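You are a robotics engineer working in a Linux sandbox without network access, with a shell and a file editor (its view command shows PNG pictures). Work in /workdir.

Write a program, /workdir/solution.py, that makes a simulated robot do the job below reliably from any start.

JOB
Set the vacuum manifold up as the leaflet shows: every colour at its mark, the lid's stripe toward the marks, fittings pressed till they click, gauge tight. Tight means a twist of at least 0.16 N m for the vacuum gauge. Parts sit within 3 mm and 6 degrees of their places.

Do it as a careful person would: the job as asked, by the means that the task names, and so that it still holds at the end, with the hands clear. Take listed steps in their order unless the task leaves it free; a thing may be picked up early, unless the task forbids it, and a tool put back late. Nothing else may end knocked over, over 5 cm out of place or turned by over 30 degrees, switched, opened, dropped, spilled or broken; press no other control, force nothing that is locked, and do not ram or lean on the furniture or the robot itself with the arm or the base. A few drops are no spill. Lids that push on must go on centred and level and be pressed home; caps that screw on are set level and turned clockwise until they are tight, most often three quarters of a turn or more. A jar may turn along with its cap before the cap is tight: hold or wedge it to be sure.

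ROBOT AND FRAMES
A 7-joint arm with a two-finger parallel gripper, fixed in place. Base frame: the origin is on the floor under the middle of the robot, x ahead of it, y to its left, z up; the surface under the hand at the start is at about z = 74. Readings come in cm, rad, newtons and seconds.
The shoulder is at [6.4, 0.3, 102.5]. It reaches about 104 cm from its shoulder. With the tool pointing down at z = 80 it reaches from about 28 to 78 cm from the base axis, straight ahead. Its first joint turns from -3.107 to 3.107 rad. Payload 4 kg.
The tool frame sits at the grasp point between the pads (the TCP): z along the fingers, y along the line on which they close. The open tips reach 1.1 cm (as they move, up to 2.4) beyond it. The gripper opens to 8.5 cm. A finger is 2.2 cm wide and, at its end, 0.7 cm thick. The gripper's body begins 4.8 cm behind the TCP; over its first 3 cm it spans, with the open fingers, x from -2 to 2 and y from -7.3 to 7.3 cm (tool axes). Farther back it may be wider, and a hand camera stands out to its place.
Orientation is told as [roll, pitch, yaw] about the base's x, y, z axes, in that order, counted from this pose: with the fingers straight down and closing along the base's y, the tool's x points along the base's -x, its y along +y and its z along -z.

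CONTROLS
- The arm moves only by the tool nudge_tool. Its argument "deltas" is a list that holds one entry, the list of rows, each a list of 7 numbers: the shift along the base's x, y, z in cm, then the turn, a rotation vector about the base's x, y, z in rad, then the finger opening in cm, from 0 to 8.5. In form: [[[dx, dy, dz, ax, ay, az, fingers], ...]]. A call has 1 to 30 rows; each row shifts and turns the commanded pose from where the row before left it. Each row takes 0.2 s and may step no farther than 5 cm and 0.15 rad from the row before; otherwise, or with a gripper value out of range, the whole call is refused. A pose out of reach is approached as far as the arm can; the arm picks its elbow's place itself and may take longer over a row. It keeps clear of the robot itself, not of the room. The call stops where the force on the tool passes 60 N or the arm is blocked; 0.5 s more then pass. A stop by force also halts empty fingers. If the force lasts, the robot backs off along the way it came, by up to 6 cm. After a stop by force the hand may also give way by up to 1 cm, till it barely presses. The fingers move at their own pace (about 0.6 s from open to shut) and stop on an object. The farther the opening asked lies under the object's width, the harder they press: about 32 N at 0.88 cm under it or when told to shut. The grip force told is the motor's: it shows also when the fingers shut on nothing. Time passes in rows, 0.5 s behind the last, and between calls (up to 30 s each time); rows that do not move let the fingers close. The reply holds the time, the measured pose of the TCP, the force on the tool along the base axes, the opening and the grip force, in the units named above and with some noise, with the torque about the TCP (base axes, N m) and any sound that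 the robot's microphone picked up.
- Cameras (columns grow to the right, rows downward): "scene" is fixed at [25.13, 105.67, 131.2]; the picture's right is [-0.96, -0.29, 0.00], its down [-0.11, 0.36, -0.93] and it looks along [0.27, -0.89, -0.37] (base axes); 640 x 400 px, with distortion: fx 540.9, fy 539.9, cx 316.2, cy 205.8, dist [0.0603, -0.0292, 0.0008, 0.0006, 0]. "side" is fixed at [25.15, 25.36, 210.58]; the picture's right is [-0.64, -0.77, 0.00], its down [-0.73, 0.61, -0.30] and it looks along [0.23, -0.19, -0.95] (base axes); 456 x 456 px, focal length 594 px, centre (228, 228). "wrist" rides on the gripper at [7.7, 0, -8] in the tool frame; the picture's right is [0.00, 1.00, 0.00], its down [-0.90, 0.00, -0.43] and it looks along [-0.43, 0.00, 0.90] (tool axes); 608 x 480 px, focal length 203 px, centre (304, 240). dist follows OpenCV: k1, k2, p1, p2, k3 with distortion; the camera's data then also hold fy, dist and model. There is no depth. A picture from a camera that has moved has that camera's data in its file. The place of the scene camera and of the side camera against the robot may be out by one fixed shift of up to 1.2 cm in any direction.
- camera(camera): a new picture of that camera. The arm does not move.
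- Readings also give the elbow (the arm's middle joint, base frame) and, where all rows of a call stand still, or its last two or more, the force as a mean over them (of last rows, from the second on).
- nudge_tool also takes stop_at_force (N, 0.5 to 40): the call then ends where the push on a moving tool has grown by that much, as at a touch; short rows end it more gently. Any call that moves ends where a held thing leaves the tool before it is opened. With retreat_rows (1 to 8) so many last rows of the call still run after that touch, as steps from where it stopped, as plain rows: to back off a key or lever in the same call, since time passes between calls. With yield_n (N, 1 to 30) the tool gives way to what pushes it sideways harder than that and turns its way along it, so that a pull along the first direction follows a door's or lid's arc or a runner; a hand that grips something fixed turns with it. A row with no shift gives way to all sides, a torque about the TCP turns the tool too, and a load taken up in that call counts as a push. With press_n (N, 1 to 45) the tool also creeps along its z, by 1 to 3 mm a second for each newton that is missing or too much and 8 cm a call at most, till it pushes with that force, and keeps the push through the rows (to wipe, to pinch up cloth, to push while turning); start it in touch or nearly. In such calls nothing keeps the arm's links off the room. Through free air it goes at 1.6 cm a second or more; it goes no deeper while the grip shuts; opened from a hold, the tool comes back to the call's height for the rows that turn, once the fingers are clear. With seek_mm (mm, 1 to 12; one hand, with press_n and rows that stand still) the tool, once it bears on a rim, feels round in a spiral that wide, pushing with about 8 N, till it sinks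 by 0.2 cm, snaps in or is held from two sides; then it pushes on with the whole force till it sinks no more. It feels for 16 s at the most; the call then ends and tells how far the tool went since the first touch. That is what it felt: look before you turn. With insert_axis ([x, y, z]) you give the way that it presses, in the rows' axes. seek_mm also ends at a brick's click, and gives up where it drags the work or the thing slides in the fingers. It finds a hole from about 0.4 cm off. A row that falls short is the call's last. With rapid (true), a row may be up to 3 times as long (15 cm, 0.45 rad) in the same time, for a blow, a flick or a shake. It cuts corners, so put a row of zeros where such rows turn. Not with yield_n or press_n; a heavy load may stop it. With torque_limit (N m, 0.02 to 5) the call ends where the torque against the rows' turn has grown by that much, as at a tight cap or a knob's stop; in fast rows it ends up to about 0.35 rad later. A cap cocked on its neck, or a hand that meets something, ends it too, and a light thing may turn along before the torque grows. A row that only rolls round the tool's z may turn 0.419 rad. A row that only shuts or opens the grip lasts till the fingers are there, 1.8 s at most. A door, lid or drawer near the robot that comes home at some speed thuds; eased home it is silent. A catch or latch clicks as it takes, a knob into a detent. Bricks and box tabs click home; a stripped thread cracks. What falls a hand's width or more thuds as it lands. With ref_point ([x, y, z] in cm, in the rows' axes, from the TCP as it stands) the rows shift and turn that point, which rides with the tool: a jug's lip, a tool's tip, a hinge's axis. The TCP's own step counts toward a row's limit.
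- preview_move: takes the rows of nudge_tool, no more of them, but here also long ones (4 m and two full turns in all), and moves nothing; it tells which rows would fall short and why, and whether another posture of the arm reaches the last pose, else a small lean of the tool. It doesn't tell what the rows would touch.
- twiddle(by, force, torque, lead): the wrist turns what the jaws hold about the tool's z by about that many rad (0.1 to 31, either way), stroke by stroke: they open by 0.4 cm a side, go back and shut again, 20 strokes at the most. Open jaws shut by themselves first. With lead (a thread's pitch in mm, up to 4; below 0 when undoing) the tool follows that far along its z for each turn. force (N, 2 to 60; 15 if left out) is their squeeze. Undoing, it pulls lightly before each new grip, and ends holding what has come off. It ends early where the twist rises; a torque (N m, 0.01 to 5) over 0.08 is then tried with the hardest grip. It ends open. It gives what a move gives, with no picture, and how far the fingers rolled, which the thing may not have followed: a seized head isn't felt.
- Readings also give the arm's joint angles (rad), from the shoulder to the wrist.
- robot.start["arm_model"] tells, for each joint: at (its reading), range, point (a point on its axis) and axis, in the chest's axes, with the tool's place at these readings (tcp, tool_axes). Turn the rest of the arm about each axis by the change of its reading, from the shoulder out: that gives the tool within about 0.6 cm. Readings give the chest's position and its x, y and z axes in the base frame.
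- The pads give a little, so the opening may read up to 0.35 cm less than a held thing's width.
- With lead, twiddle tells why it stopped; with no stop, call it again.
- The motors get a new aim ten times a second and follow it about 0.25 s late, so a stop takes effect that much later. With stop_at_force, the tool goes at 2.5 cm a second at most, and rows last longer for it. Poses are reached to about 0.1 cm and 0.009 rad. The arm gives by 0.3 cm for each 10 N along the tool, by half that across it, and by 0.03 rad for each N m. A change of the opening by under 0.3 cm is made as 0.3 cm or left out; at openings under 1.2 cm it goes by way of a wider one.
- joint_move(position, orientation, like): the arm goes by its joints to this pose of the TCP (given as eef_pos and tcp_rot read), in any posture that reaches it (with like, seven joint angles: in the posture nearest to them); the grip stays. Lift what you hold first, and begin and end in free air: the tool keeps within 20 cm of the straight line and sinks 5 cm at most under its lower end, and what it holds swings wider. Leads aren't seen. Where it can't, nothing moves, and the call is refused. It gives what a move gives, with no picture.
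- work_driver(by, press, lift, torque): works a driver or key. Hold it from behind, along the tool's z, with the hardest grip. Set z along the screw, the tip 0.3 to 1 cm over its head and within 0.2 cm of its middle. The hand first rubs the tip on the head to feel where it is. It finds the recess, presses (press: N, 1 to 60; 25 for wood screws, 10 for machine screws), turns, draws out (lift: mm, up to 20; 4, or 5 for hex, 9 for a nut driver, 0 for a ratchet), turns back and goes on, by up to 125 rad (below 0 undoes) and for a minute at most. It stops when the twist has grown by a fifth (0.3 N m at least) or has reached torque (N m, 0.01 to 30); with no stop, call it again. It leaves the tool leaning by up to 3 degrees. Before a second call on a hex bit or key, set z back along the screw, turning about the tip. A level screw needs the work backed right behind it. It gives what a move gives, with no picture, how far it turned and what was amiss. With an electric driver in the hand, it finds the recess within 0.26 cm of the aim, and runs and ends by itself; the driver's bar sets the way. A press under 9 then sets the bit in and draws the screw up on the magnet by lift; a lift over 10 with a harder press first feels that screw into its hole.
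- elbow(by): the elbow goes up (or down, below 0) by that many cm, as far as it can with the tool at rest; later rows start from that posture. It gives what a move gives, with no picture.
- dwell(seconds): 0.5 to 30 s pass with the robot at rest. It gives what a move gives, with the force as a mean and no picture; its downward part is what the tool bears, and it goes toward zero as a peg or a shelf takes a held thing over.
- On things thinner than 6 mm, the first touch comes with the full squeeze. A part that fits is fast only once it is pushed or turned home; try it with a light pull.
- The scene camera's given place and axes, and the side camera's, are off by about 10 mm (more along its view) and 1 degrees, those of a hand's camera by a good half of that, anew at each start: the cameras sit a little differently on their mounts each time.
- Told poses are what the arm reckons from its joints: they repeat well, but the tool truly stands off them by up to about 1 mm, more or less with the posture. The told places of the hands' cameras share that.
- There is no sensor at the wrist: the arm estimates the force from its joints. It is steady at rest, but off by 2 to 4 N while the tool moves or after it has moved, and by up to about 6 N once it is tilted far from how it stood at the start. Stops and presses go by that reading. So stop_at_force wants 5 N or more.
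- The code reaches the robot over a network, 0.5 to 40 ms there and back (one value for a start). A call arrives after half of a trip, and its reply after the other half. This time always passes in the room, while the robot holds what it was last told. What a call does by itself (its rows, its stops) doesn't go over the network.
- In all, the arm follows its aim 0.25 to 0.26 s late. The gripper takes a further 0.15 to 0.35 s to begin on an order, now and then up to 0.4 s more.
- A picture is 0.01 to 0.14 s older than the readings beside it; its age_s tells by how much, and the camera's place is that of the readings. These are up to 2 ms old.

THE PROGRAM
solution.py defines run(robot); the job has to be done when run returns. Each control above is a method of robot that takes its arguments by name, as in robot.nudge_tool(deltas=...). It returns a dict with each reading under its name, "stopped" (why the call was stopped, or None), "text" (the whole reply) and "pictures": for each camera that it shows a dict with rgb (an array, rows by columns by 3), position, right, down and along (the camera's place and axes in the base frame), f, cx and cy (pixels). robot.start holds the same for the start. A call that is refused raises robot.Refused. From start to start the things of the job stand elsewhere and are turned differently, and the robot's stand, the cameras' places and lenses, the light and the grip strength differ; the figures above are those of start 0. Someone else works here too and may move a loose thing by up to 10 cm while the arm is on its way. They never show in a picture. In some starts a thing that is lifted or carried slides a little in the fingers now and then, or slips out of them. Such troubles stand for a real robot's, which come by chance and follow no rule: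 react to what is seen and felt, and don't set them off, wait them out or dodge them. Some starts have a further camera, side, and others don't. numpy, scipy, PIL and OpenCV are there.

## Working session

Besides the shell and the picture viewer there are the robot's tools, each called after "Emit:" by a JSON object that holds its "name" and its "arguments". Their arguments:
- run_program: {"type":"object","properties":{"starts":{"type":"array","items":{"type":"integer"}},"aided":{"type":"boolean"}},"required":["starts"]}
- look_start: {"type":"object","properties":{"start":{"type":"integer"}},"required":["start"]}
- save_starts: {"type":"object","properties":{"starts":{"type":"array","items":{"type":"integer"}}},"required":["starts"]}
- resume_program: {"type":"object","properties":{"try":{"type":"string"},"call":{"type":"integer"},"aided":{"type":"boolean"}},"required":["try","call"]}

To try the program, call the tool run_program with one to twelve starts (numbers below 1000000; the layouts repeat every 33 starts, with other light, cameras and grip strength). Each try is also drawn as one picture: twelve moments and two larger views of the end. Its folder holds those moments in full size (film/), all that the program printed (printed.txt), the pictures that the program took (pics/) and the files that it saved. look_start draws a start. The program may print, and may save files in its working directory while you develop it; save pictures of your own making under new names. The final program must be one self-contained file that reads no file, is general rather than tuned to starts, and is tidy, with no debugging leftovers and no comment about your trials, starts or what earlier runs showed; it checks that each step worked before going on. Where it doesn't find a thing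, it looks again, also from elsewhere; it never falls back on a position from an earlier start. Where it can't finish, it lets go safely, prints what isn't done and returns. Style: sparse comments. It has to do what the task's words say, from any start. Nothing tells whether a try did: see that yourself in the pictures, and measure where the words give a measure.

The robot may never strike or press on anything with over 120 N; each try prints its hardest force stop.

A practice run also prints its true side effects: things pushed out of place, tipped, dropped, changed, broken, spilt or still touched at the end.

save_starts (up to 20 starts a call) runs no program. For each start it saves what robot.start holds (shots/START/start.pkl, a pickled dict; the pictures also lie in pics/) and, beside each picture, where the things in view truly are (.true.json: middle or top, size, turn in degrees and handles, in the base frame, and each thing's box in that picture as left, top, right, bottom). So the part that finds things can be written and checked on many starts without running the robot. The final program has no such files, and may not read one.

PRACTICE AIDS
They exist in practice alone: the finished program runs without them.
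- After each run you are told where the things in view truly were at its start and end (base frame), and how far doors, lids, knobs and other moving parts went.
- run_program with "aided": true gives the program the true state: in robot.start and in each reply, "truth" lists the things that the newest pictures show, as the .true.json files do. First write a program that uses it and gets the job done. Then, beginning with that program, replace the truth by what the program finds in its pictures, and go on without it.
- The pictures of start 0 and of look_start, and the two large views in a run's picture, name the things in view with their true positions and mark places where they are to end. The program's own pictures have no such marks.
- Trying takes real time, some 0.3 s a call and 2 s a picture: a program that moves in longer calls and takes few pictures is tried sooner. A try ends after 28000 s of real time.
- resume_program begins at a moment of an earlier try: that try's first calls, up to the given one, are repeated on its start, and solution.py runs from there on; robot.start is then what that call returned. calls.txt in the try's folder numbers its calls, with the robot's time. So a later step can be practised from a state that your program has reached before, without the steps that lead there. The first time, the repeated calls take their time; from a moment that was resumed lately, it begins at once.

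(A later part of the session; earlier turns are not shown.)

```bash
cd /workdir; cat src/e_arm* src/f_find*
```

```text
# ---------------------------------------------------------------- the arm

SHOULDER = np.array([6.0, 0.0, 102.49])
UPPER, FORE, HAND = 42.08, 31.44, 30.95
Q_HIGH = np.array([3.054, 2.199, 3.054, 2.53, 3.054, 2.042, 3.054])
Q_LOW = np.array([-3.054, -2.199, -3.054, 0.035, -3.054, -2.042, -3.054])
OPEN = 8.5


def axis_turns(angles, i, j):
    M = np.tile(np.eye(3), (len(angles), 1, 1))
    M[:, i, i], M[:, j, j], M[:, j, i], M[:, i, j] = np.cos(angles), np.cos(angles), np.sin(angles), -np.sin(angles)
    return M


def wrist(pose):
    return pose.p - HAND * pose.R[:, 2] - SHOULDER


def postures(pose, swivel=np.linspace(-0.9, 0.9, 19)):
    """Joint angles that reach a tool pose, for each elbow swivel and both wrist branches."""
    d = np.linalg.norm(wrist(pose))
    if not 25 < d < UPPER + FORE - 0.6:
        return np.zeros((0, 7)), np.zeros(0)
    u = wrist(pose) / d
    along = (UPPER ** 2 - FORE ** 2 + d * d) / (2 * d)
    up = unit(Z - u[2] * u)
    elbow = along * u + np.sqrt(UPPER ** 2 - along ** 2) * (np.outer(np.cos(swivel), up) + np.outer(np.sin(swivel), np.cross(u, up)))
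    q1, q2 = np.arctan2(elbow[:, 1], elbow[:, 0]), np.arccos(elbow[:, 2] / UPPER)
    A = axis_turns(q1, 0, 1) @ axis_turns(q2, 2, 0)
    fore = np.einsum("nji,nj->ni", A, (d * u - elbow) / FORE)
    q3, q4 = np.arctan2(-fore[:, 1], fore[:, 0]), np.arccos(np.clip(fore[:, 2], -1, 1))
    M = (A @ axis_turns(-q3, 0, 1) @ axis_turns(q4, 2, 0)).transpose(0, 2, 1) @ (pose.R * [-1, -1, 1])
    q5, q6, q7 = -np.arctan2(M[:, 1, 2], M[:, 0, 2]), np.arccos(np.clip(M[:, 2, 2], -1, 1)), -np.arctan2(M[:, 2, 1], -M[:, 2, 0])
    return np.r_[np.c_[q1, q2, q3, q4, q5, q6, q7], np.c_[q1, q2, q3, q4, wrap(q5 + PI), -q6, wrap(q7 + PI)]], np.r_[swivel, swivel]


def room(q):
    return np.minimum(q - Q_LOW, Q_HIGH - q).min(-1)


def forward(q):
    """The tool's pose and the Jacobian at these joint angles."""
    R, p, axes, points = np.eye(3), SHOULDER, [], []
    for axis, length, angle in zip((Z, Y, -Z, Y, -Z, Y, -Z), (0, 0, UPPER, 0, FORE, 0, HAND), q):
        axes.append(R @ axis), points.append(p)
        R = R @ turn(axis * angle)
        p = p + length * R[:, 2]
    return Pose(p, R * [-1, -1, 1]), np.r_[np.cross(axes, p - np.array(points)).T / 30, np.transpose(axes)]


def sample(poses, step=2.5, swing=0.13):
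    out = []
    for a, b in zip(poses, poses[1:]):
        twist = a.twist_to(b)
        n = int(max(np.linalg.norm(twist[:3]) / step, np.linalg.norm(twist[3:]) / swing)) + 1
        out += [a.moved(twist * (k + 1) / n) for k in range(n)]
    return out


def track(q, poses):
    """The joint angles that the arm ends with after following the poses, or None if it cannot follow them."""
    least = min(0.06, room(q) - 0.02)
    for goal in sample([forward(q)[0], *poses]) + [poses[-1]]:
        pose, J = forward(q)
        step = J.T @ np.linalg.solve(J @ J.T + 1e-6 * np.eye(6), pose.twist_to(goal) / (30, 30, 30, 1, 1, 1))
        q = q + step
        if room(q) < least or q[3] < 0.2 or np.abs(step).max() > 0.45:
            return None
    return q


def aimed(spin=0.0, lean=0.0, toward=0.0):
    """Fingers down with the camera toward the heading `spin`, then leant so that they point toward the heading `toward`."""
    return turn(level(toward - PI / 2) * lean) @ turn(Z * (spin + PI)) @ DOWN


class Arm:
    """The robot's moves. `pose` is the measured pose of the tool and `aim` the commanded one."""

    def __init__(self, robot):
        self.robot, self.grip = robot, OPEN
        self.read(robot.start)

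    def read(self, reply, aim=None):
        self.reply, self.stopped = reply, reply["stopped"]
        self.pose = Pose(reply["eef_pos"], Rotation.from_euler("xyz", reply["tcp_rot"]).as_matrix() @ DOWN)
        self.q, self.opening, self.force = np.array(reply["joint angles"]), reply["opening"], np.array(reply["force"])
        self.aim = self.pose if aim is None or self.stopped else aim
        return not self.stopped

    def send(self, poses, **options):
        for i in range(0, len(poses), 30):
            part = poses[i:i + 30]
            rows = [[*map(float, a.twist_to(b)), self.grip] for a, b in zip([self.aim] + part, part)]
            if not self.read(self.robot.nudge_tool(deltas=[rows], **options), None if "press_n" in options else part[-1]):
                return False
        return True

    def move(self, *poses, step=4.0, swing=0.14, grip=None, **options):
        if grip is not None:
            self.grip = float(np.clip(grip, 0, OPEN))
        rows = []
        for before, a, b in zip((self.aim, self.aim) + poses, (self.aim,) + poses, poses):
            corner = (a.p - before.p) @ (b.p - a.p) < 0.9 * np.linalg.norm(a.p - before.p) * np.linalg.norm(b.p - a.p)
            rows += rows[-1:] * int(corner) + sample([a, b], step, swing)
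        return self.send(rows, **options)

    def stay(self, rows=1, grip=None, **options):
        if grip is not None:
            self.grip = float(np.clip(grip, 0, OPEN))
        return self.send([self.aim] * rows, **options)

    def exact(self, goal):
        """The pose to command so that the measured one becomes the goal."""
        return goal.moved(self.pose.twist_to(self.aim))

    def jump(self, pose, q):
        angles = Rotation.from_matrix(pose.R @ DOWN).as_euler("xyz")
        try:
            return self.read(self.robot.joint_move(position=pose.p.tolist(), orientation=angles.tolist(), like=q.tolist()), pose)
        except self.robot.Refused:
            return False


def reachable(pose):
    q = postures(pose, np.array([-0.5, 0, 0.5]))[0]
    return len(q) > 0 and room(q).max() > 0.12


def drawn_in(pose):
    """The pose, shifted toward the base as far as it takes to be well in reach."""
    x, y, z = wrist(pose)
    return pose + np.array([x, y, 0]) * min(0, np.sqrt(max(71.5 ** 2 - z * z, 0)) / np.hypot(x, y) - 1)


def routes(start, goal, gap):
    """Ways from one pose to another along which gap(pose) stays safe, the shortest first."""
    tight = [(end.p, gap(end) - 0.1) for end in (start, goal)]

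    def safe(pose):
        return gap(pose) > min([1.2] + [least + 0.25 * max(0, np.linalg.norm((pose.p - p)[:2]) - 1) for p, least in tight])

    w = rotvec(goal.R @ start.R.T)
    turns = [[start.R, goal.R]]
    if np.linalg.norm(w) > 0.5:
        spin = 2 * np.arctan2(w[2] * np.tan(np.linalg.norm(w) / 2), np.linalg.norm(w))
        lean = rotvec(turn(-Z * spin) @ goal.R @ start.R.T)
        for whole in (spin, spin - 2 * PI * np.sign(spin)):
            turns.append([turn(Z * whole * t) @ turn(lean * t) @ start.R for t in np.linspace(0, 1, 7)])
        upright = [align(end.R[:, 2], -Z) @ end.R for end in (start, goal)]
        spin = rotvec(upright[1] @ upright[0].T)[2]
        for whole in (spin, spin - 2 * PI * np.sign(spin)):
            turns.append([start.R] + [turn(Z * whole * t) @ upright[0] for t in np.linspace(0, 1, 4)] + [goal.R])
    for rotations in turns:
        ways = []
        for rise in (None, 0, 3, 6, 10, 15):
            ends = [start.p, goal.p] if rise is None else [np.r_[e.p[:2], max(start.p[2], goal.p[2]) + rise] for e in (start, goal)]
            way = [Pose(ends[0] + (ends[1] - ends[0]) * k / (len(rotations) - 1), R) for k, R in enumerate(rotations)]
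            ways.append([drawn_in(pose) for pose in way if min(np.abs(end.twist_to(pose)).max() for end in (start, goal)) > 1e-6] + [goal])
        yield (way for way in ways if all(map(safe, sample([start, *way], 2.0))))


def plans(q, start, goal, gap, then=()):
    """Clear ways that the arm can follow, each with the joint angles at its end and after the poses `then`."""
    ends = []
    for ways in routes(start, goal, gap):
        for way in islice(ways, 1):
            end = track(q, way)
            if end is not None and then:
                end = track(end, list(then))
            if end is not None and all(np.abs(end - other).max() > 0.5 for other in ends):
                ends.append(end)
                yield way, end


# ---------------------------------------------------------------- finding things

def blobs(view, kind, least=6):
    """Picture centres and areas of the patches of one kind of surface."""
    mask = ((view.share(kind) > 0.5) & (view.free > 0)).astype(np.uint8)
    _, _, stats, centres = cv2.connectedComponentsWithStats(mask)
    keep = np.nonzero(stats[1:, 4] >= least)[0] + 1
    return centres[keep], stats[keep, 4]


def find_tank(views):
    guesses = []
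    for view in views:
        spots = {c: view.on_plane(blobs(view, c)[0], TABLE + MARK_Z) for c in COLOURS}
        x = dict(zip(ORDER, PLACES))
        for a, b in combinations(COLOURS, 2):
            for p in spots[a]:
                for q in spots[b][np.abs(np.linalg.norm(spots[b] - p, axis=1) / (x[b] - x[a]) - 1) < 0.12]:
                    pose = flat((p + q) / 2, heading(q - p)) * Pose((-(x[a] + x[b]) / 2, -MARK_Y, -MARK_Z))
                    miss = [np.linalg.norm(spots[c] - pose((x[c], MARK_Y, MARK_Z)), axis=1).min(initial=1.0) for c in COLOURS]
                    guesses.append((sum(miss), pose, view))
    fits = [fit_flat(MARKS, pose, [view], reaches=(5, 3, 2)) for _, pose, view in sorted(guesses, key=lambda g: g[0])[:6]]
    best = max(fits, key=lambda f: f.score * min(f.count, 100), default=None)
    return best.pose if best and best.score > 0.35 else None


def calibrate(lens, tank, views):
    """Refines the camera's place on the tool, and the tank's pose, from views of the marks."""
    for _ in range(3):
        seen = []
        for view in views:
            own = fit_flat(MARKS, tank, [view], rise=0.5, spin=0.05, reaches=(12, 8, 5, 3, 2))
            points, uv, normal, owner = outline(MARKS, own.pose, view)
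            if own.score > 0.4 and len(uv) > 40:
                offset, strength = find_edges(MARKS, view, uv, normal, owner, 2.5)
                k = strength > 0.5
                seen.append((view, points[k], (uv + normal * offset[:, None])[k], normal[k], np.c_[PLACES[owner[k]], np.full((k.sum(), 2), (MARK_Y, MARK_Z))]))

        def solve(x):
            return MOUNT * Pose(x[:3], turn(x[3:6])), tank.moved(np.r_[x[6:9], 0, 0, x[9]])

        def misses(x):
            mount, pose = solve(x)
            out = [x[:3] / 0.6, x[3:6] / 0.01, x[10:] / 0.05, [(pose.p[2] - TABLE) / 0.02]]
            for view, points, uv, normal, middle in seen:
                points = middle + (points - middle) * (1 + x[10], 1 + x[11], 1)
                out.append(((view.project(pose(points), view.tool * mount)[0] - uv) * normal).sum(1))
            return np.concatenate(out)

        result = least_squares(misses, np.zeros(12), loss="soft_l1", f_scale=0.5)
        lens.mount, tank = solve(result.x)
        for view in views:
            view.draw_gripper()
    log('calibrated', len(seen), 'mad %.2f' % np.median(np.abs(result.fun)), tank.p, lens.mount.p)  #DBG
    return tank


def consensus(views, kind, points, blur=0.0, least=1, blockers=()):
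    """How well the views that see each point agree on a kind of surface there; nan where too few see it."""
    total, count = np.zeros(points.shape[:-1]), np.zeros(points.shape[:-1])
    for view in views:
        image = view.share(kind)
        if blur:
            image = cv2.GaussianBlur(image, (0, 0), blur * view.f / max(view.eye.p[2] - TABLE - 2, 8))
        seen = view.sees(points, blockers)
        total += look_up(image, view.project(points)[0]) * seen
        count += seen
    return np.where(count >= least, total / np.maximum(count, 1), np.nan)


class Ground:
    """The table top as the views show it: how far it extends, and where it is bare."""

    def __init__(self, views):
        cells = lattice(np.arange(20.0, 112), np.arange(-90.0, 85), [TABLE])[:, :, 0]
        bare = (np.nan_to_num(consensus(views, "table", cells)) > 0.55).astype(np.uint8)
        _, labels, stats, _ = cv2.connectedComponentsWithStats(cv2.morphologyEx(bare, cv2.MORPH_OPEN, np.ones((3, 3), np.uint8)))
        self.bare = cells[(labels > 0) & (stats[labels, 4] > 0.1 * stats[1:, 4].max())]
        self.edges = ConvexHull(self.bare[:, :2]).equations

    def margin(self, points):
        return -(points[..., :2] @ self.edges[:, :2].T + self.edges[:, 2]).max(-1)


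def sweep(thing, views, area, ground):
    """The best few places for a large flat thing within an area (x0, x1, y0, y1)."""
    cells = lattice(np.arange(area[0] - 14, area[1] + 14, 0.5), np.arange(area[2] - 14, area[3] + 14, 0.5), [TABLE])[:, :, 0]
    on_table = ground.margin(cells) > -1.5
    maps = [np.where(on_table, np.nan_to_num(consensus(views, kind, cells + z * Z), nan=0.25), kind == "table").astype(np.float32) for kind, z, _, _ in thing.probes]
    best = []
    for yaw in deg(np.arange(-thing.facing, thing.facing, 5)):
        score = 0
        for image, (_, _, weight, points) in zip(maps, thing.probes):
            offsets = np.round(points @ turn(Z * yaw)[:2, :2].T * 2).astype(int)
            r = np.abs(offsets).max()
            kernel = np.zeros((2 * r + 1, 2 * r + 1), np.float32)
            np.add.at(kernel, tuple((offsets + r).T), weight / len(points))
            score = score + cv2.filter2D(image, -1, kernel, borderType=cv2.BORDER_CONSTANT)
        score = np.where(on_table, score, -9)
        at = np.unravel_index(score.argmax(), score.shape)
        best.append((score[at], flat(cells[at] + thing.floor * Z, yaw)))
    return [pose for _, pose in sorted(best, key=lambda b: -b[0])[:6]]


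def unexplained(view, kind, solids, ground):
    """The view's patches of one kind, without the room beyond the table and without the given solids."""
    rows, columns = view.free.shape
    pixels = lattice(np.arange(1.5, rows, 4), np.arange(1.5, columns, 4))[..., ::-1]
    mask = cv2.resize(((ground.margin(view.on_plane(pixels, TABLE)) > 0) | (kind in HUES)).astype(np.uint8), (columns, rows))
    for solid in solids:
        uv, depth = view.project(solid.pose(corners(-solid.half - 0.25, solid.half + 0.25)))
        if depth.max() > 1:
            cv2.fillConvexPoly(mask, cv2.convexHull(np.clip(uv, -3e4, 3e4).astype(np.int32)), 0)
    rest = copy(view)
    rest.free = view.free * mask
    rest.maps = {kind: view.share(kind) * rest.free}
    return rest


def seeds(views, kind, area, ground, taken, blockers, blur, count):
    """Points in space where the views agree on a patch of one kind of surface."""
    step, height = (0.6, 9.5 if kind in HUES else 6.5) if area[3] - area[2] > 45 else (0.45, 21)
    points = lattice(np.arange(area[0], area[1], step), np.arange(area[2], area[3], step), TABLE + np.arange(0.6, height, step)).reshape(-1, 3)
    points = points[ground.margin(points) > -1.5]
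    points = points[np.nan_to_num(consensus(views, kind, points, blur, 2)) > 0.12]
    for solid in taken:
        points = points[solid.distance(points) > 0.15]
    score = np.nan_to_num(consensus(views, kind, points, blur, 2, blockers))
    if kind not in HUES:
        score -= np.nan_to_num(consensus(views, kind, points, 3 * blur, 2, blockers)) * 0.7
    score *= 1 - 1 / np.maximum(sum(view.sees(points, blockers) for view in views), 1)
    out = []
    while len(out) < count and score.max(initial=0) > 0.08:
        out.append(points[score.argmax()])
        score[np.linalg.norm((points - out[-1]) * (1, 1, 0.5), axis=1) < 1.2 + blur] = 0
    return out


def best_views(views, point, blockers=(), count=3):
    """The nearest views that see a point."""
    views = sorted((v for v in views if v.sees(point[None], blockers)[0]), key=lambda v: np.linalg.norm(v.eye.p - point))
    return views[:count]


def in_the_way(blockers, views, point, radius):
    around = point + np.r_[corners([-radius] * 3, [radius] * 3) * 0.7, np.eye(3) * radius, -np.eye(3) * radius, [(0, 0, 0)]]
    return [box for box in blockers if any(box.hides(around, view.eye.p).any() for view in views) or box.distance(point) < radius]


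def refine(thing, pose, views, blockers=(), reaches=(4, 3, 2, 1.5), **more):
    if isinstance(thing, (PartsTray, LidTray, Tank)):
        return fit_flat(thing.model, pose, views, reaches=reaches, blockers=blockers)
    result = fit_free(thing.model, pose, views, thing.pivot, spin=thing.spin, reaches=reaches, blockers=blockers, **more)
    if thing.keys and len(reaches) > 2:
        if between(result.pose.R[:, 2], Z) < 0.06:
            plumb = Pose(result.pose(thing.pivot), align(result.pose.R[:, 2], Z) @ result.pose.R) * Pose(-np.array(thing.pivot))
            result = fit_free(thing.model, plumb, views, thing.pivot, tilt=1e-4, spin=thing.spin, reaches=reaches[-2:], blockers=blockers)
        result.edge, result.like = result.score, likeness(thing, result.pose.p[None], result.pose.R[None, :, 2], views, blockers, 0.05)[0]  #DBG
        result.score = np.sqrt(result.score * ramp(likeness(thing, result.pose.p[None], result.pose.R[None, :, 2], views, blockers, 0.05)[0], 0.6, 0.95))
    return result


def merit(result):
    return result.score * min(1, result.count / 50) if result.pose.p[2] > TABLE - 1 else 0


def likeness(thing, origins, axes, views, blockers, doubt=1.0):
    """For many poses of a round thing, how well its colours are seen on it and are absent beside it."""
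    total, weight = 0.0, 1e-6
    for view in views:
        ray = view.eye.p - origins - thing.pivot[2] * axes
        side = np.cross(axes, ray)
        cos = (axes * ray).sum(1) / np.linalg.norm(ray, axis=1)
        facing = np.c_[np.sqrt(1.01 - cos ** 2), ramp(cos, 0.1, 0.5), ramp(-cos, 0.1, 0.5)]
        side /= np.linalg.norm(side, axis=1, keepdims=True) + 1e-9
        frames = np.stack([np.cross(side, axes), side, axes], 1)
        for kind, sign, local, face in thing.samples:
            points = origins[:, None] + local @ frames
            seen = view.sees(points, blockers) * np.abs(sign) * facing[:, face]
            share = look_up(view.share(kind), view.project(points)[0])
            unseen = doubt * (np.abs(sign) - seen).sum(1)
            total = total + (seen * np.where(sign > 0, share, 1 - share)).sum(1) + 0.62 * unseen
            weight = weight + seen.sum(1) + unseen
    return total / weight


def guess_at(thing, seed, key, views, blockers):
    """Likely poses of a round thing that has its point `key` near the seed, with their likeness."""
    axes = np.array([level(yaw) * np.cos(deg(pitch)) + Z * np.sin(deg(pitch)) for pitch in thing.pitches
                     for yaw in np.arange(0, 2 * PI, PI / 12 if abs(pitch) < 90 else 7)])
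    middles = np.tile(seed, (len(axes), 1))
    rng = np.random.default_rng(0)
    for spread, keep, brood in ((1.0, 16, 12), (0.7, 10, 30), (0.35, 6, 30)):
        middles, axes = np.repeat(middles, brood, 0), np.repeat(axes, brood, 0)
        shake = rng.normal(size=(2, len(axes), 3)) * spread * (np.arange(len(axes)) % brood > 0)[:, None]
        middles, axes = middles + 0.3 * shake[0], axes + 0.12 * shake[1]
        axes /= np.linalg.norm(axes, axis=1, keepdims=True)
        origins = middles - key[2] * axes
        score = likeness(thing, origins, axes, views, blockers) - (np.minimum(origins[:, 2], middles[:, 2] - thing.radius / 2) < TABLE - 0.2)
        chosen = []
        while len(chosen) < keep:
            chosen.append((score.max(), score.argmax()))
            score = np.where(axes @ axes[chosen[-1][1]] > np.cos(0.3), score - 1, score)
        middles, axes = middles[[k for _, k in chosen]], axes[[k for _, k in chosen]]
    return [(s, Pose(m - key[2] * a, align(Z, a + 1e-6 * X))) for (s, _), m, a in zip(chosen, middles, axes) if s > chosen[0][0] - 0.03][:3]


def fit_at(thing, seed, key, views, blockers):
    """The best fit of a small thing that has its point `key` near the seed."""
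    views = best_views(views, seed + 0.4 * Z, blockers, 4)
    if len(views) < 2:
        return Fit(Pose(), 0, 0)
    blockers = in_the_way(blockers, views, seed, thing.length * 0.7)
    rolls = [Pose(R=turn(Z * a)) for a in np.arange(0, 6.2, PI / 3 if thing.spin > 0.1 else 7)]
    rough = [refine(thing, pose * roll, views[:3], blockers, (5, 3), spacing=3) for _, pose in guess_at(thing, seed, key, views, blockers) for roll in rolls]
    return max((refine(thing, f.pose, views[:3], blockers, (4, 3, 2, 1.5)) for f in sorted(rough, key=merit)[-2:]), key=merit)


def band_vote(tube, pose, views):
    """How clearly the best side views show a standing tube's colour at this pose."""
    votes = [0.0]
    for view in views:
        ray = unit(pose.inv()(view.eye.p) - tube.pivot)
        points = pose([0.75 * level(heading(ray) + a) + z * Z for a in (-0.7, 0, 0.7) for z in (5.5, 6.2, 6.9)])
        if ray[2] < 0.97 and view.sees(points).all():
            votes.append(float(look_up(view.share(tube.colour), view.project(points)[0]).mean()))
    return np.mean(sorted(votes)[-max(2, len(votes) // 2):])


class Scene:
    """All the things of the job and where they were last seen."""

    def __init__(self):
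        self.tank, self.leaflet, self.parts_tray, self.lid_tray = Tank("tank"), Leaflet("leaflet"), PartsTray("parts tray"), LidTray("lid tray")
        self.gauge, self.rack, self.lid, self.plug = Gauge("gauge"), Rack("rack"), Lid("lid"), Plug("plug")
        self.tubes, self.stopcocks, self.columns = ([kind(c) for c in COLOURS] for kind in (Tube, Stopcock, Column))
        self.things = [self.tank, self.leaflet, self.parts_tray, self.lid_tray, self.lid, self.rack, self.gauge, *self.tubes, *self.columns, *self.stopcocks, self.plug]
        self.ground = None

    def solids(self, *without):
        return [solid for t in self.things if t.pose and t not in without for solid in t.solids(t.pose)]

    def blockers(self, *without):
        return [solid for t in self.things if t.pose and t not in without for solid in t.opaque(t.pose)]

    def obstacles(self, *without):
        return Obstacles(self.solids(*without))

    def place(self, thing, pose):
        """Gives a thing a new pose; what is mounted on it goes along."""
        change = pose * thing.pose.inv()
        for other in self.things:
            if other.rides_on(thing):
                other.pose = change * other.pose

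    def refit(self, thing, views, **more):
        blockers = in_the_way(self.blockers(thing), views, thing.centre, thing.length * 0.7) if thing.keys else self.blockers(thing)
        return refine(thing, thing.pose, views, blockers, **more)

    def credible(self, thing, result, without=(), keen=0.0):
        """Whether a fit is good, and for a small thing: whether it rests on something without sinking into it."""
        good = merit(result) > thing.least - keen
        if not good or not thing.keys:
            return good
        others = self.obstacles(thing, *without)
        axis = result.pose(np.outer(np.linspace(0, 1, 11), Z) * thing.length)
        return others.gap(axis[6:10]) > 0.3 and others.gap(axis, 4) < thing.radius + 0.8

    def search(self, things, views, area, keen=0.0):
        """Looks for things within an area (x0, x1, y0, y1). Sets the poses of those it finds, and gives the others."""
        missing = list(things)

        def take(thing, result):
            if thing in missing and self.credible(thing, result, missing, keen):
                thing.pose, thing.merit = result.pose, merit(result)
                missing.remove(thing)

        for thing in [t for t in things if not t.keys]:
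            poses = sweep(thing, views, area, self.ground)
            fits = [refine(thing, pose, best_views(views, pose.p, count=4), reaches=(8, 6, 4, 3, 2)) for pose in poses] if thing.model else [Fit(poses[0], 1, 100)]
            take(thing, max(fits, key=merit))
        if self.parts_tray.pose:
            slots = [self.parts_tray.pose * Pose((BARS[2][0], y, 1.4)) for y in BAR_HOLES]
            votes = [(band_vote(tube, slot, views), tube, slot) for tube in missing if tube in self.tubes for slot in slots]
            for vote, tube, slot in sorted(votes, key=lambda v: -v[0]):
                take(tube, Fit(slot, vote, 100))
        for kind, key_of in self.keyed(missing):
            wanted = [t for t in key_of if t in missing]
            taken, blockers = self.solids(*missing), self.blockers(*missing)
            if not wanted:
                continue
            alike = [Box(self.tank.pose, (-9.3, MARK_Y - 0.7, MARK_Z - 0.1), (9.3, MARK_Y + 0.7, MARK_Z))] + (blockers if kind not in HUES else [
                s for t in self.things if t.pose and t not in missing and (t.colour == kind or t is self.leaflet) for s in t.solids(t.pose)])
            rest = [unexplained(view, kind, alike, self.ground) for view in views]
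            spots = seeds(rest, kind, area, self.ground, taken, blockers, 0.5 * min(t.radius for t in wanted), 2 + len(wanted))
            spots += [self.lid_tray.pose((x, y, z + 1.0)) + (t is self.gauge) * 1.4 * Z for t, (x, y, _, z, _) in zip((self.plug, self.gauge), HOLDERS)
                      if t in wanted and self.lid_tray.pose]
            fits = [[fit_at(t, seed, key_of[t], views, blockers) for seed in spots] for t in wanted]
            print("FITS", kind, [[(np.round(f.pose(t.pivot)).astype(int).tolist(), round(f.edge, 2), round(f.like, 2), round(merit(f), 2)) for f in row if merit(f) > 0.4] for t, row in zip(wanted, fits)]) if "VERBOSE" in globals() else 0  #DBG
            choices = [[(t, f) for f in row if self.credible(t, f, missing, keen)] + [None] for t, row in zip(wanted, fits)]
            sets = [[c for c in choice if c] for choice in product(*choices)]
            apart = [s for s in sets if all(np.linalg.norm(f.pose(key_of[t]) - g.pose(key_of[u])) > 1.2 for (t, f), (u, g) in combinations(s, 2))]
            for thing, result in max(apart, key=lambda s: sum(merit(f) - 0.25 for _, f in s)):
                take(thing, result)
        return missing

    def keyed(self, things):
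        """The small things in groups that share a kind of surface to look for."""
        groups = {}
        for thing in things:
            for kind, key in thing.keys:
                groups.setdefault((kind, thing is self.gauge), {})[thing] = key
        return [(kind, group) for (kind, _), group in groups.items()]
```

```bash
cd /workdir; cat src/g_job*
```

```text
# ---------------------------------------------------------------- the job

HOME = Pose((50, 0, 103), aimed(0, 0.25, 0))
LUER = 0.78
TRIES = 5


class Setback(Exception):
    """A step went wrong and has to be begun again."""


class Target:
    """Poses to set a thing at, the height to come in at, and how far short of them it may be let go."""

    def __init__(self, poses, above=4.0, spare=0.0):
        self.poses, self.above, self.spare = poses, above, spare


class Seat:
    """A place on a parent thing: the point where a thing's origin ends, and how deep it sinks to get there."""

    def __init__(self, parent, point, depth, yaws=deg(np.arange(0, 360, 15)), spare=0.0):
        self.parent, self.point, self.depth, self.yaws, self.spare = parent, point, depth, yaws, spare

    @property
    def pose(self):
        return flat(self.parent.pose(self.point), self.parent.pose.yaw)

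    def target(self):
        return Target([self.pose * flat((0, 0, 0), yaw) for yaw in self.yaws], self.depth + 1.6, self.spare)

    def holds(self, thing):
        off = thing.centre - self.pose(thing.pivot)
        turned = len(self.yaws) < 3 and np.abs(wrap(thing.pose.yaw - self.pose.yaw - np.array(self.yaws))).min() > 0.06
        return thing.upright and np.hypot(*off[:2]) < 0.5 and abs(off[2]) < 0.45 and not turned


class Hand:
    """Looking, taking and carrying."""

    def __init__(self, robot):
        self.robot, self.arm, self.lens, self.scene = robot, Arm(robot), Lens(), Scene()
        self.held, self.hold, self.rounds, self.doubted = None, None, 0, np.zeros(3)

    def look(self):
        return View(self.robot.camera(camera="wrist")["pictures"]["wrist"], self.arm.opening, self.lens)

    def clearance(self, *openings, thing=None, hold=None):
        """A function that tells how far the hand, and a thing held in it, keep from everything else."""
        obstacles = self.scene.obstacles(thing)
        load = hold(thing.hull()) if hold else None
        return lambda pose: min([obstacles.hand_gap(pose, o) for o in openings] + ([obstacles.gap(pose(load))] if hold else []))

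    def move(self, *poses, **options):
        if not self.arm.move(*poses, **options):
            raise Setback(self.arm.stopped)

    def set_fingers(self, opening):
        """Opens or closes the empty fingers, after rising till they have room for it."""
        arm = self.arm
        if abs(opening - arm.opening) > 0.15:
            gap = self.clearance(*np.linspace(arm.opening, opening, 4))
            self.rise(arm.aim.p[2] + next((h for h in range(12) if gap(arm.aim + h * Z) > 0.7), 12))
            arm.stay(1, grip=opening)

    def go(self, goal, easy=False):
        """Moves to a pose by a clear way, if there is one."""
        gap = self.clearance(self.arm.opening, thing=self.held, hold=self.hold)
        if reachable(goal) and gap(goal) > 0.9:
            for way, q in plans(self.arm.q, self.arm.aim, goal, gap):
                if not easy or abs(q[4]) < 1.5 and abs(q[2]) < 0.9:
                    self.move(*way)
                    return True
        return False

    def rise(self, height=100.0):
        for shift in (Z * (height - self.arm.aim.p[2]), Z * 0.6 * (height - self.arm.aim.p[2]) - 5 * X, 4 * Z, Z):
            if self.arm.aim.p[2] < height and track(self.arm.q, [self.arm.aim + shift]) is not None:
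                self.move(self.arm.aim + shift)

    def rest(self):
        """Takes up the posture from which the table is reached best."""
        self.rise()
        self.go(Pose(HOME.p, self.arm.aim.R)) or self.go(HOME)
        q = postures(HOME, np.zeros(1))[0]
        if not self.arm.jump(HOME, q[np.abs(q[:, 4]).argmin()]):
            raise Setback("no way to the rest pose")
        self.arm.stay(2, grip=OPEN)

    def peer(self, points, eyes, costs):
        """Takes a picture of the points from the cheapest camera place that can be reached."""
        self.set_fingers(OPEN)
        outward = heading(points.mean(0) - SHOULDER)
        turns = np.array([self.arm.aim.R] + [aimed(outward + deg(spin), deg(lean), outward) for lean in (0, 15, 30, 45) for spin in range(-150, 151, 30)])
        rays = np.einsum("rji,epj->erpi", turns @ self.lens.mount.R, points[None] - eyes[:, None])
        u, v = np.moveaxis(rays[..., :2] / np.maximum(rays[..., 2:], 0.1), -1, 0)
        places = eyes[:, None] - turns @ self.lens.mount.p
        reach = np.linalg.norm(places - HAND * turns[:, :, 2] - SHOULDER, axis=2)
        cost = np.add.outer(costs, [0.25 * np.linalg.norm(rotvec(R @ self.arm.aim.R.T)) + 0.4 * (1 + R[2, 2]) for R in turns])
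        cost += 4 * ((np.abs(u) > 1.3) | (v < -1.05) | (v > 0.12)).mean(2) + 0.3 * np.hypot(u.mean(2), v.mean(2) + 0.35) + 99 * (np.abs(reach - 49) > 22)
        for _ in range(2):
            gap, tries = self.clearance(OPEN, 5.0, 1.0), 0
            for e, r in zip(*np.unravel_index(np.argsort(cost, None)[:400], cost.shape)):
                pose = Pose(places[e, r], turns[r])
                if tries < 12 and cost[e, r] < 90 and gap(pose) > 1.0:
                    tries += 1
                    if self.go(pose, easy=True):
                        return self.look()
            self.rest()
        raise Setback("no place to look from")

    def look_at(self, thing, others=()):
        """A close picture of a thing, from another side than the other views."""
        points = thing.pose(thing.hull())
        points = points[::len(points) // 24 + 1]
        standing = bool(thing.keys) and thing.upright
        distance, tilt = (12.5, 32 if standing else 18) if thing.keys else (19, 22)
        blockers = [b for b in self.scene.blockers(thing) if b.distance(thing.centre) < 14]
        eyes, costs = [], []
        for slope, azimuth in product((10, 20, 30, 42), range(0, 360, 30)):
            ray = level(deg(azimuth)) * np.sin(deg(slope)) + Z * np.cos(deg(slope))
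            hidden = np.any([b.hides(points, thing.centre + ray * distance) for b in blockers] + [np.zeros(len(points))], 0).mean()
            apart = min([np.linalg.norm(np.cross(ray, unit(v.eye.p - thing.centre))) for v in others], default=1)
            for stretch in (1, 1.25, 1.6):
                eyes.append(thing.centre + ray * distance * stretch)
                costs.append(3 * hidden + abs(slope - tilt) / 40 + 1.5 * (stretch - 1) + 4 * max(0, 0.6 - apart))
        return self.peer(points, np.array(eyes), np.array(costs))

    def look_down(self, point, height, size):
        """A picture of a square of the table, from about above it."""
        shifts = lattice([-8, -4, 0], [-3, 0, 3], [0, 3, 7]).reshape(-1, 3)
        return self.peer(point + corners((-size, -size, 0), (size, size, 0)), point + height * Z + shifts, np.linalg.norm(shifts, axis=1) / 6)

    def area(self, centre=None, size=0):
        if centre is not None:
            return centre[0] - size, centre[0] + size, centre[1] - size, centre[1] + size
        x, y, _ = self.scene.tank.pose.p
        return x - 32, x + 30, y - 62, y + 62

    def scan(self):
        """Pictures of the whole working area; each round takes them from other places."""
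        x, y, _ = self.scene.tank.pose.p + 5 * level(2.4 * self.rounds) * (self.rounds > 0)
        self.rounds += 1
        return [self.look_down(np.array((x + dx, y + dy, TABLE)), 29, 12) for dx, dy in ((-6, 40), (-4, 19), (-12, 0), (-4, -22), (0, -44))]

    def scan_tray(self):
        tray = self.scene.parts_tray.pose
        side = 1 if self.rounds % 2 else -1
        spots = [(-4, 6 * side), (4, -6 * side), (4, 6 * side), (12, 7 * side), (12, -5 * side)] + [(20, 6), (20, -6), (9, 14), (9, -14)] * (self.rounds > 1)
        return [self.look_down(tray((x, y, 1)), 19.5, 7) for x, y in spots] if tray else []

    def survey(self):
        scene = self.scene
        self.look_first()
        marks = scene.tank.pose((0, MARK_Y, MARK_Z))
        views = self.views
        scene.ground = Ground(views)
        scene.search([scene.leaflet], views, self.area())
        for spin, lean, toward, back in ((110, 5, 0, (7, 0, 14.5)), (60, 30, 90, (4, 0, 16.5)), (-60, 30, -90, (4, 0, 16.5)), (-120, 10, 0, (7, 0, 14.5))):
            R = aimed(deg(spin), deg(lean), deg(toward))
            if self.go(Pose(marks - R @ back, R)):
                views.append(self.look())
        scene.tank.pose = calibrate(self.lens, scene.tank.pose, views)
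        near = list(views)
        views += self.scan()
        scene.ground = Ground(views)
        scene.search([t for t in scene.things[1:] if not t.keys or t in scene.tubes], views, self.area())
        R = aimed(0, deg(5), 0)
        if any(self.go(Pose(marks - R @ (8, 0, height), R)) for height in range(5, 14)):
            views.append(self.look())
            scene.tank.pose = calibrate(self.lens, scene.tank.pose, near + views[-1:])
        views += self.scan_tray()
        scene.search(scene.things[1:], views, self.area(), keen=0.08)

    def look_first(self):
        View(self.robot.start["pictures"]["wrist"], self.arm.opening, self.lens)
        self.rest()
        self.views = []
        for shift in ((0, 0, 0), (4, -14, -2), (4, 14, -2), (-6, 0, 3)):
            if self.go(HOME + shift):
                self.views.append(self.look())
                self.scene.tank.pose = find_tank(self.views)
                if self.scene.tank.pose:
                    return
        raise Setback("the tank is not to be seen")

    def confirm(self, thing, views):
        """Fits a thing and its neighbours to new views; looks round it for those that are not where they were."""
        scene, centre = self.scene, thing.centre
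        lost = []
        for other in sorted((t for t in scene.things[2:] if t.pose and (t is thing or not t.done)), key=lambda t: bool(t.keys)):
            if other is thing or other.keys and np.linalg.norm(other.centre - centre) < 8 or not other.keys and other.solids(other.pose)[0].distance(centre) < 6:
                result = scene.refit(other, views, reaches=(8, 5, 3, 2, 1.5))
                log("  refit", other.name, "%.2f %d" % (result.score, result.count), result.pose(other.pivot) - other.centre)  #DBG
                if merit(result) > other.least + 0.08 and (other is thing or result.count > 120):
                    other.pose, other.merit = result.pose, merit(result)
                elif other is thing or result.count > 200 and merit(result) < other.least - 0.1:
                    lost.append(other)
        unknown = [t for t in scene.things[2:] if t.keys and (not t.pose or t in lost or thing in lost and t.colour == thing.colour and not t.done
                                                              and np.linalg.norm(t.centre - centre) < 8)]
        wanted = [t for t in lost if not t.keys] + unknown
        missing = scene.search(wanted, views, self.area(centre, 12)) if wanted else []
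        log("  searched", [t.name for t in wanted], "missing", [t.name for t in missing]) if wanted else 0  #DBG
        if thing in missing:
            thing.pose = None
        return bool(thing.pose) and np.linalg.norm(thing.centre - centre) < 2

    def find(self, thing):
        """Makes sure where a thing is now. Gives the close views that show it."""
        scene = self.scene
        for _ in range(6):
            if thing.pose:
                views = [self.look_at(thing)]
                views.append(self.look_at(thing, views))
                if self.confirm(thing, views):
                    return views
            if not thing.pose:
                views = self.scan() + (self.scan_tray() if thing.keys else [])
                self.follow_tank(views)
                scene.search([t for t in scene.things[2:] if not t.pose or not t.done], views, self.area(), keen=0.14)
        raise Setback("not found")

    def follow_tank(self, views):
        """Moves the tank, and all that is on it, to where the views show it."""
        scene = self.scene
        result = scene.refit(scene.tank, views, reaches=(8, 5, 3, 2))
        pose = result.pose if merit(result) > 0.35 else find_tank(views)
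        if pose:
            scene.place(scene.tank, pose)

    def takes(self, thing, grips):
        """The grips that are clear and in reach, each with its opening and cost, the best first."""
        obstacles, out = self.scene.obstacles(thing), []
        for grip in grips:
            tool = thing.pose * grip.pose
            if 26 < np.linalg.norm(wrist(tool)) < 72.0:
                options = []
                for slack in (0.35, 0.7, 1.1, 1.8):
                    opening = min(grip.width + slack, OPEN)
                    gap = min(obstacles.hand_gap(tool, opening, 0.8), obstacles.hand_gap(tool, grip.width, 0.8) if slack < 0.4 else 1)
                    if gap < 0.18:
                        break
                    options.append((grip.cost + 3 * max(0, 0.32 - gap) + 1.2 * max(0, 0.9 - slack) + 0.1 * abs(slack - 1.1), opening))
                if options:
                    out.append((*min(options), grip))
        return [(grip, opening) for _, opening, grip in sorted(out, key=lambda o: o[0])]

    def puts(self, thing, grip, width, target):
        """The tool poses that set a gripped thing at the target and can let go there, the best first."""
        obstacles, out = self.scene.obstacles(thing), []
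        for pose in target.poses:
            tool = pose * grip
            q = [postures(end, np.zeros(1))[0] for end in (tool, tool + target.above * Z)]
            if len(q[0]) and len(q[1]) and tool.R[2, 2] < 0.05:
                gaps = [min(obstacles.hand_gap(tool + h * Z, width, 1.0), obstacles.hand_gap(tool + h * Z, width + 0.4, 1.0) + 0.15) for h in {0, target.spare}]
                ease = min(room(q[0]).max(), room(q[1]).max(), 0.5)
                if max(gaps) > 0.1 and ease > 0.1:
                    out.append((-5 * min(*gaps, 0.6) - 2 * ease + 0.3 * (1 - tool.R[:2, 2] @ unit(tool.p - SHOULDER)[:2]), tool))
        return [tool for _, tool in sorted(out, key=lambda o: o[0])]

    def lift_height(self, thing, tool, gap):
        return next((h for h in np.arange(3.0, 14) if gap(tool + h * Z) > 0.9), 14.0)

    def choose(self, thing, grips, target, tries=24):
        """A grip, its opening and the way to it, such that the thing can then be carried to the target."""
        obstacles, seen = self.scene.obstacles(thing), []
        for grip, opening in self.takes(thing, grips):
            tool = thing.pose * grip.pose
            if any(np.linalg.norm(rotvec(tool.R @ other.R.T)) < 0.1 and np.linalg.norm(tool.p - other.p) < 1 for other in seen):
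                continue
            if not reachable(tool) or min(obstacles.hand_gap(tool + h * Z, opening, 0.5) for h in (0.7, 1.5, 2.5, 3.5)) < 0.18:
                continue
            ends = self.puts(thing, grip.pose, grip.width, target)
            if not ends:
                continue
            seen.append(tool)
            if len(seen) > tries:
                break
            laden = self.clearance(grip.width, thing=thing, hold=grip.pose.inv())
            lifted = tool + self.lift_height(thing, tool, laden) * Z
            for way, q in plans(self.arm.q, self.arm.aim, tool + 3.5 * Z, self.clearance(opening), [tool, lifted]):
                for end in ends[:8]:
                    if any(plans(q, lifted, end + target.above * Z, laden, [end])):
                        log("  grip", "cost %.2f" % grip.cost, "open %.2f" % opening, "lean %.0f" % np.degrees(between(tool.R[:, 2], -Z)), grip.pose.p, "axis", grip.pose.R[2], "tried", len(seen))  #DBG
                        return grip, opening, way
        return None

    def take(self, thing, views, grip, opening, way):
        """Takes a thing after a last look at it."""
        arm, before = self.arm, thing.pose
        self.set_fingers(opening)
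        self.move(*way)
        arm.stay(2)
        view = self.look()
        alone, result = (self.scene.refit(thing, v) for v in ([view], views + [view, view]))
        log("  last look %.2f %d, all %.2f" % (alone.score, alone.count, result.score), result.pose(thing.pivot) - thing.centre)  #DBG
        if alone.count < 30 or alone.score > 0.6 * thing.least and np.linalg.norm(alone.pose(thing.pivot) - thing.centre) < 0.8:
            thing.pose = result.pose
        elif np.linalg.norm(self.doubted - thing.centre) > 0.4:
            self.doubted = thing.centre
            raise Setback("it has been moved")
        change = align(before.R[:, 2], thing.pose.R[:, 2]) if thing.keys else thing.pose.R @ before.R.T
        tool = Pose(thing.centre, change) * Pose(-before(thing.pivot)) * before * grip.pose
        tool += max(0, 0.25 - self.scene.obstacles(thing).hand_gap(tool, grip.width, 0.5)) * Z
        self.move(arm.exact(tool + 1.2 * Z), step=1.2)
        arm.move(arm.exact(tool), step=0.3, stop_at_force=9)
        log("  at grip", arm.pose.p - tool.p, arm.force, arm.stopped)  #DBG
        if arm.pose.p[2] > tool.p[2] + 0.25:
            raise Setback("the fingers met something")
        self.shut(thing, grip.width)

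    def shut(self, thing, width):
        arm = self.arm
        arm.stay(1, grip=0)
        log("  shut %.2f of %.2f" % (arm.opening, width), arm.reply["gripper_force"], arm.force, arm.stopped)  #DBG
        if abs(arm.opening - width + 0.1) > 0.4:
            raise Setback("the grip is not right")
        hold = arm.pose.inv() * thing.pose
        pinch = hold.inv()((0, 0, finger_tip(width) - 0.7))
        k = np.abs(hold.R[1]).argmax()
        if thing.keys and k != 2:
            pinch, change = Z * pinch[2], align(hold.R[:, 2], hold.R[:, 2] * (1, 0, 1))
        else:
            pinch[k], change = thing.length / 2 * (k == 2), align(hold.R[:, k], Y * np.sign(hold.R[1, k]))
        self.held, self.width = thing, width
        self.hold = Pose(hold(pinch) * (1, 0, 1), change) * Pose(-hold(pinch)) * hold

    def check_hold(self, view):
        """Refines where the held thing sits in the fingers; it may have slid."""
        thing, own = self.held, copy(view)
        if self.arm.opening < self.width - 0.5 or self.arm.opening < 0.1:
            raise Setback("it has slipped out")
        own.tool = Pose()
        pinch, hold = Z * (finger_tip(self.width) - 0.7), self.hold

        def place(x):
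            return Pose(pinch + x[:3], turn(x[3:6])) * Pose(-pinch) * hold * flat((0, 0, 0), x[6])

        spin = thing.spin if thing.keys else 1e-4
        firm = fit(thing.model, place, [0.04, 0.1, 0.04, 0.01, 0.015, 0.01, spin], [own], (5, 3, 2, 1.5))
        slid = fit(thing.model, place, [0.4, 0.1, 0.4, 0.02, 0.15, 0.02, spin], [own], (14, 9, 6, 4, 2.5, 1.5))
        log("  hold firm %.2f %d" % (firm.score, firm.count), firm.x, "slid %.2f" % slid.score, slid.x)  #DBG
        self.hold = (slid if slid.score > 1.15 * firm.score + 0.03 else firm).pose

    def carry(self, target):
        """Lifts the held thing and brings it over the target."""
        arm, thing = self.arm, self.held
        gap = self.clearance(self.width, thing=thing, hold=self.hold)
        height = self.lift_height(thing, arm.aim, gap)
        self.move(arm.aim + 1 * Z, step=0.4)
        self.move(arm.aim + (height - 1) * Z, step=2)
        self.check_hold(self.look())
        gap = self.clearance(self.width, thing=thing, hold=self.hold)
        for end in self.puts(thing, self.hold.inv(), self.width, target):
            for way, _ in plans(arm.q, arm.aim, end + target.above * Z, gap, [end]):
                self.move(*way, step=3, swing=0.12)
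                return end
        raise Setback("no way to carry it")

    def let_go(self, back=3.5):
        """Opens the fingers as far as there is room, and draws them back."""
        arm, thing = self.arm, self.held
        thing.pose, self.held, self.hold = arm.pose * self.hold, None, None
        others = self.scene.obstacles(thing)
        opening = max([self.width + 0.3] + [o for o in self.width + np.array([0.5, 0.7, 1.0, 1.4]) if o <= OPEN and others.hand_gap(arm.pose, o) > 0.3])
        arm.stay(1, grip=opening)
        arm.stay(2)
        gap = self.clearance(opening)
        steps = [[arm.aim + d * h for h in np.arange(0.7, 12, 0.7)] for d in (Z, -arm.aim.R[:, 2], unit(Z - arm.aim.R[:, 2]))]
        steps = [s[:next((k for k in range(3, len(s)) if gap(s[k]) > 1.3), len(s)) + 1] for s in steps]
        way = max(steps, key=lambda s: min(gap(pose) for pose in s) - 9 * (track(arm.q, s[-1:]) is None))
        self.move(way[1], step=0.5)
        self.move(way[-1], step=1.5)
```

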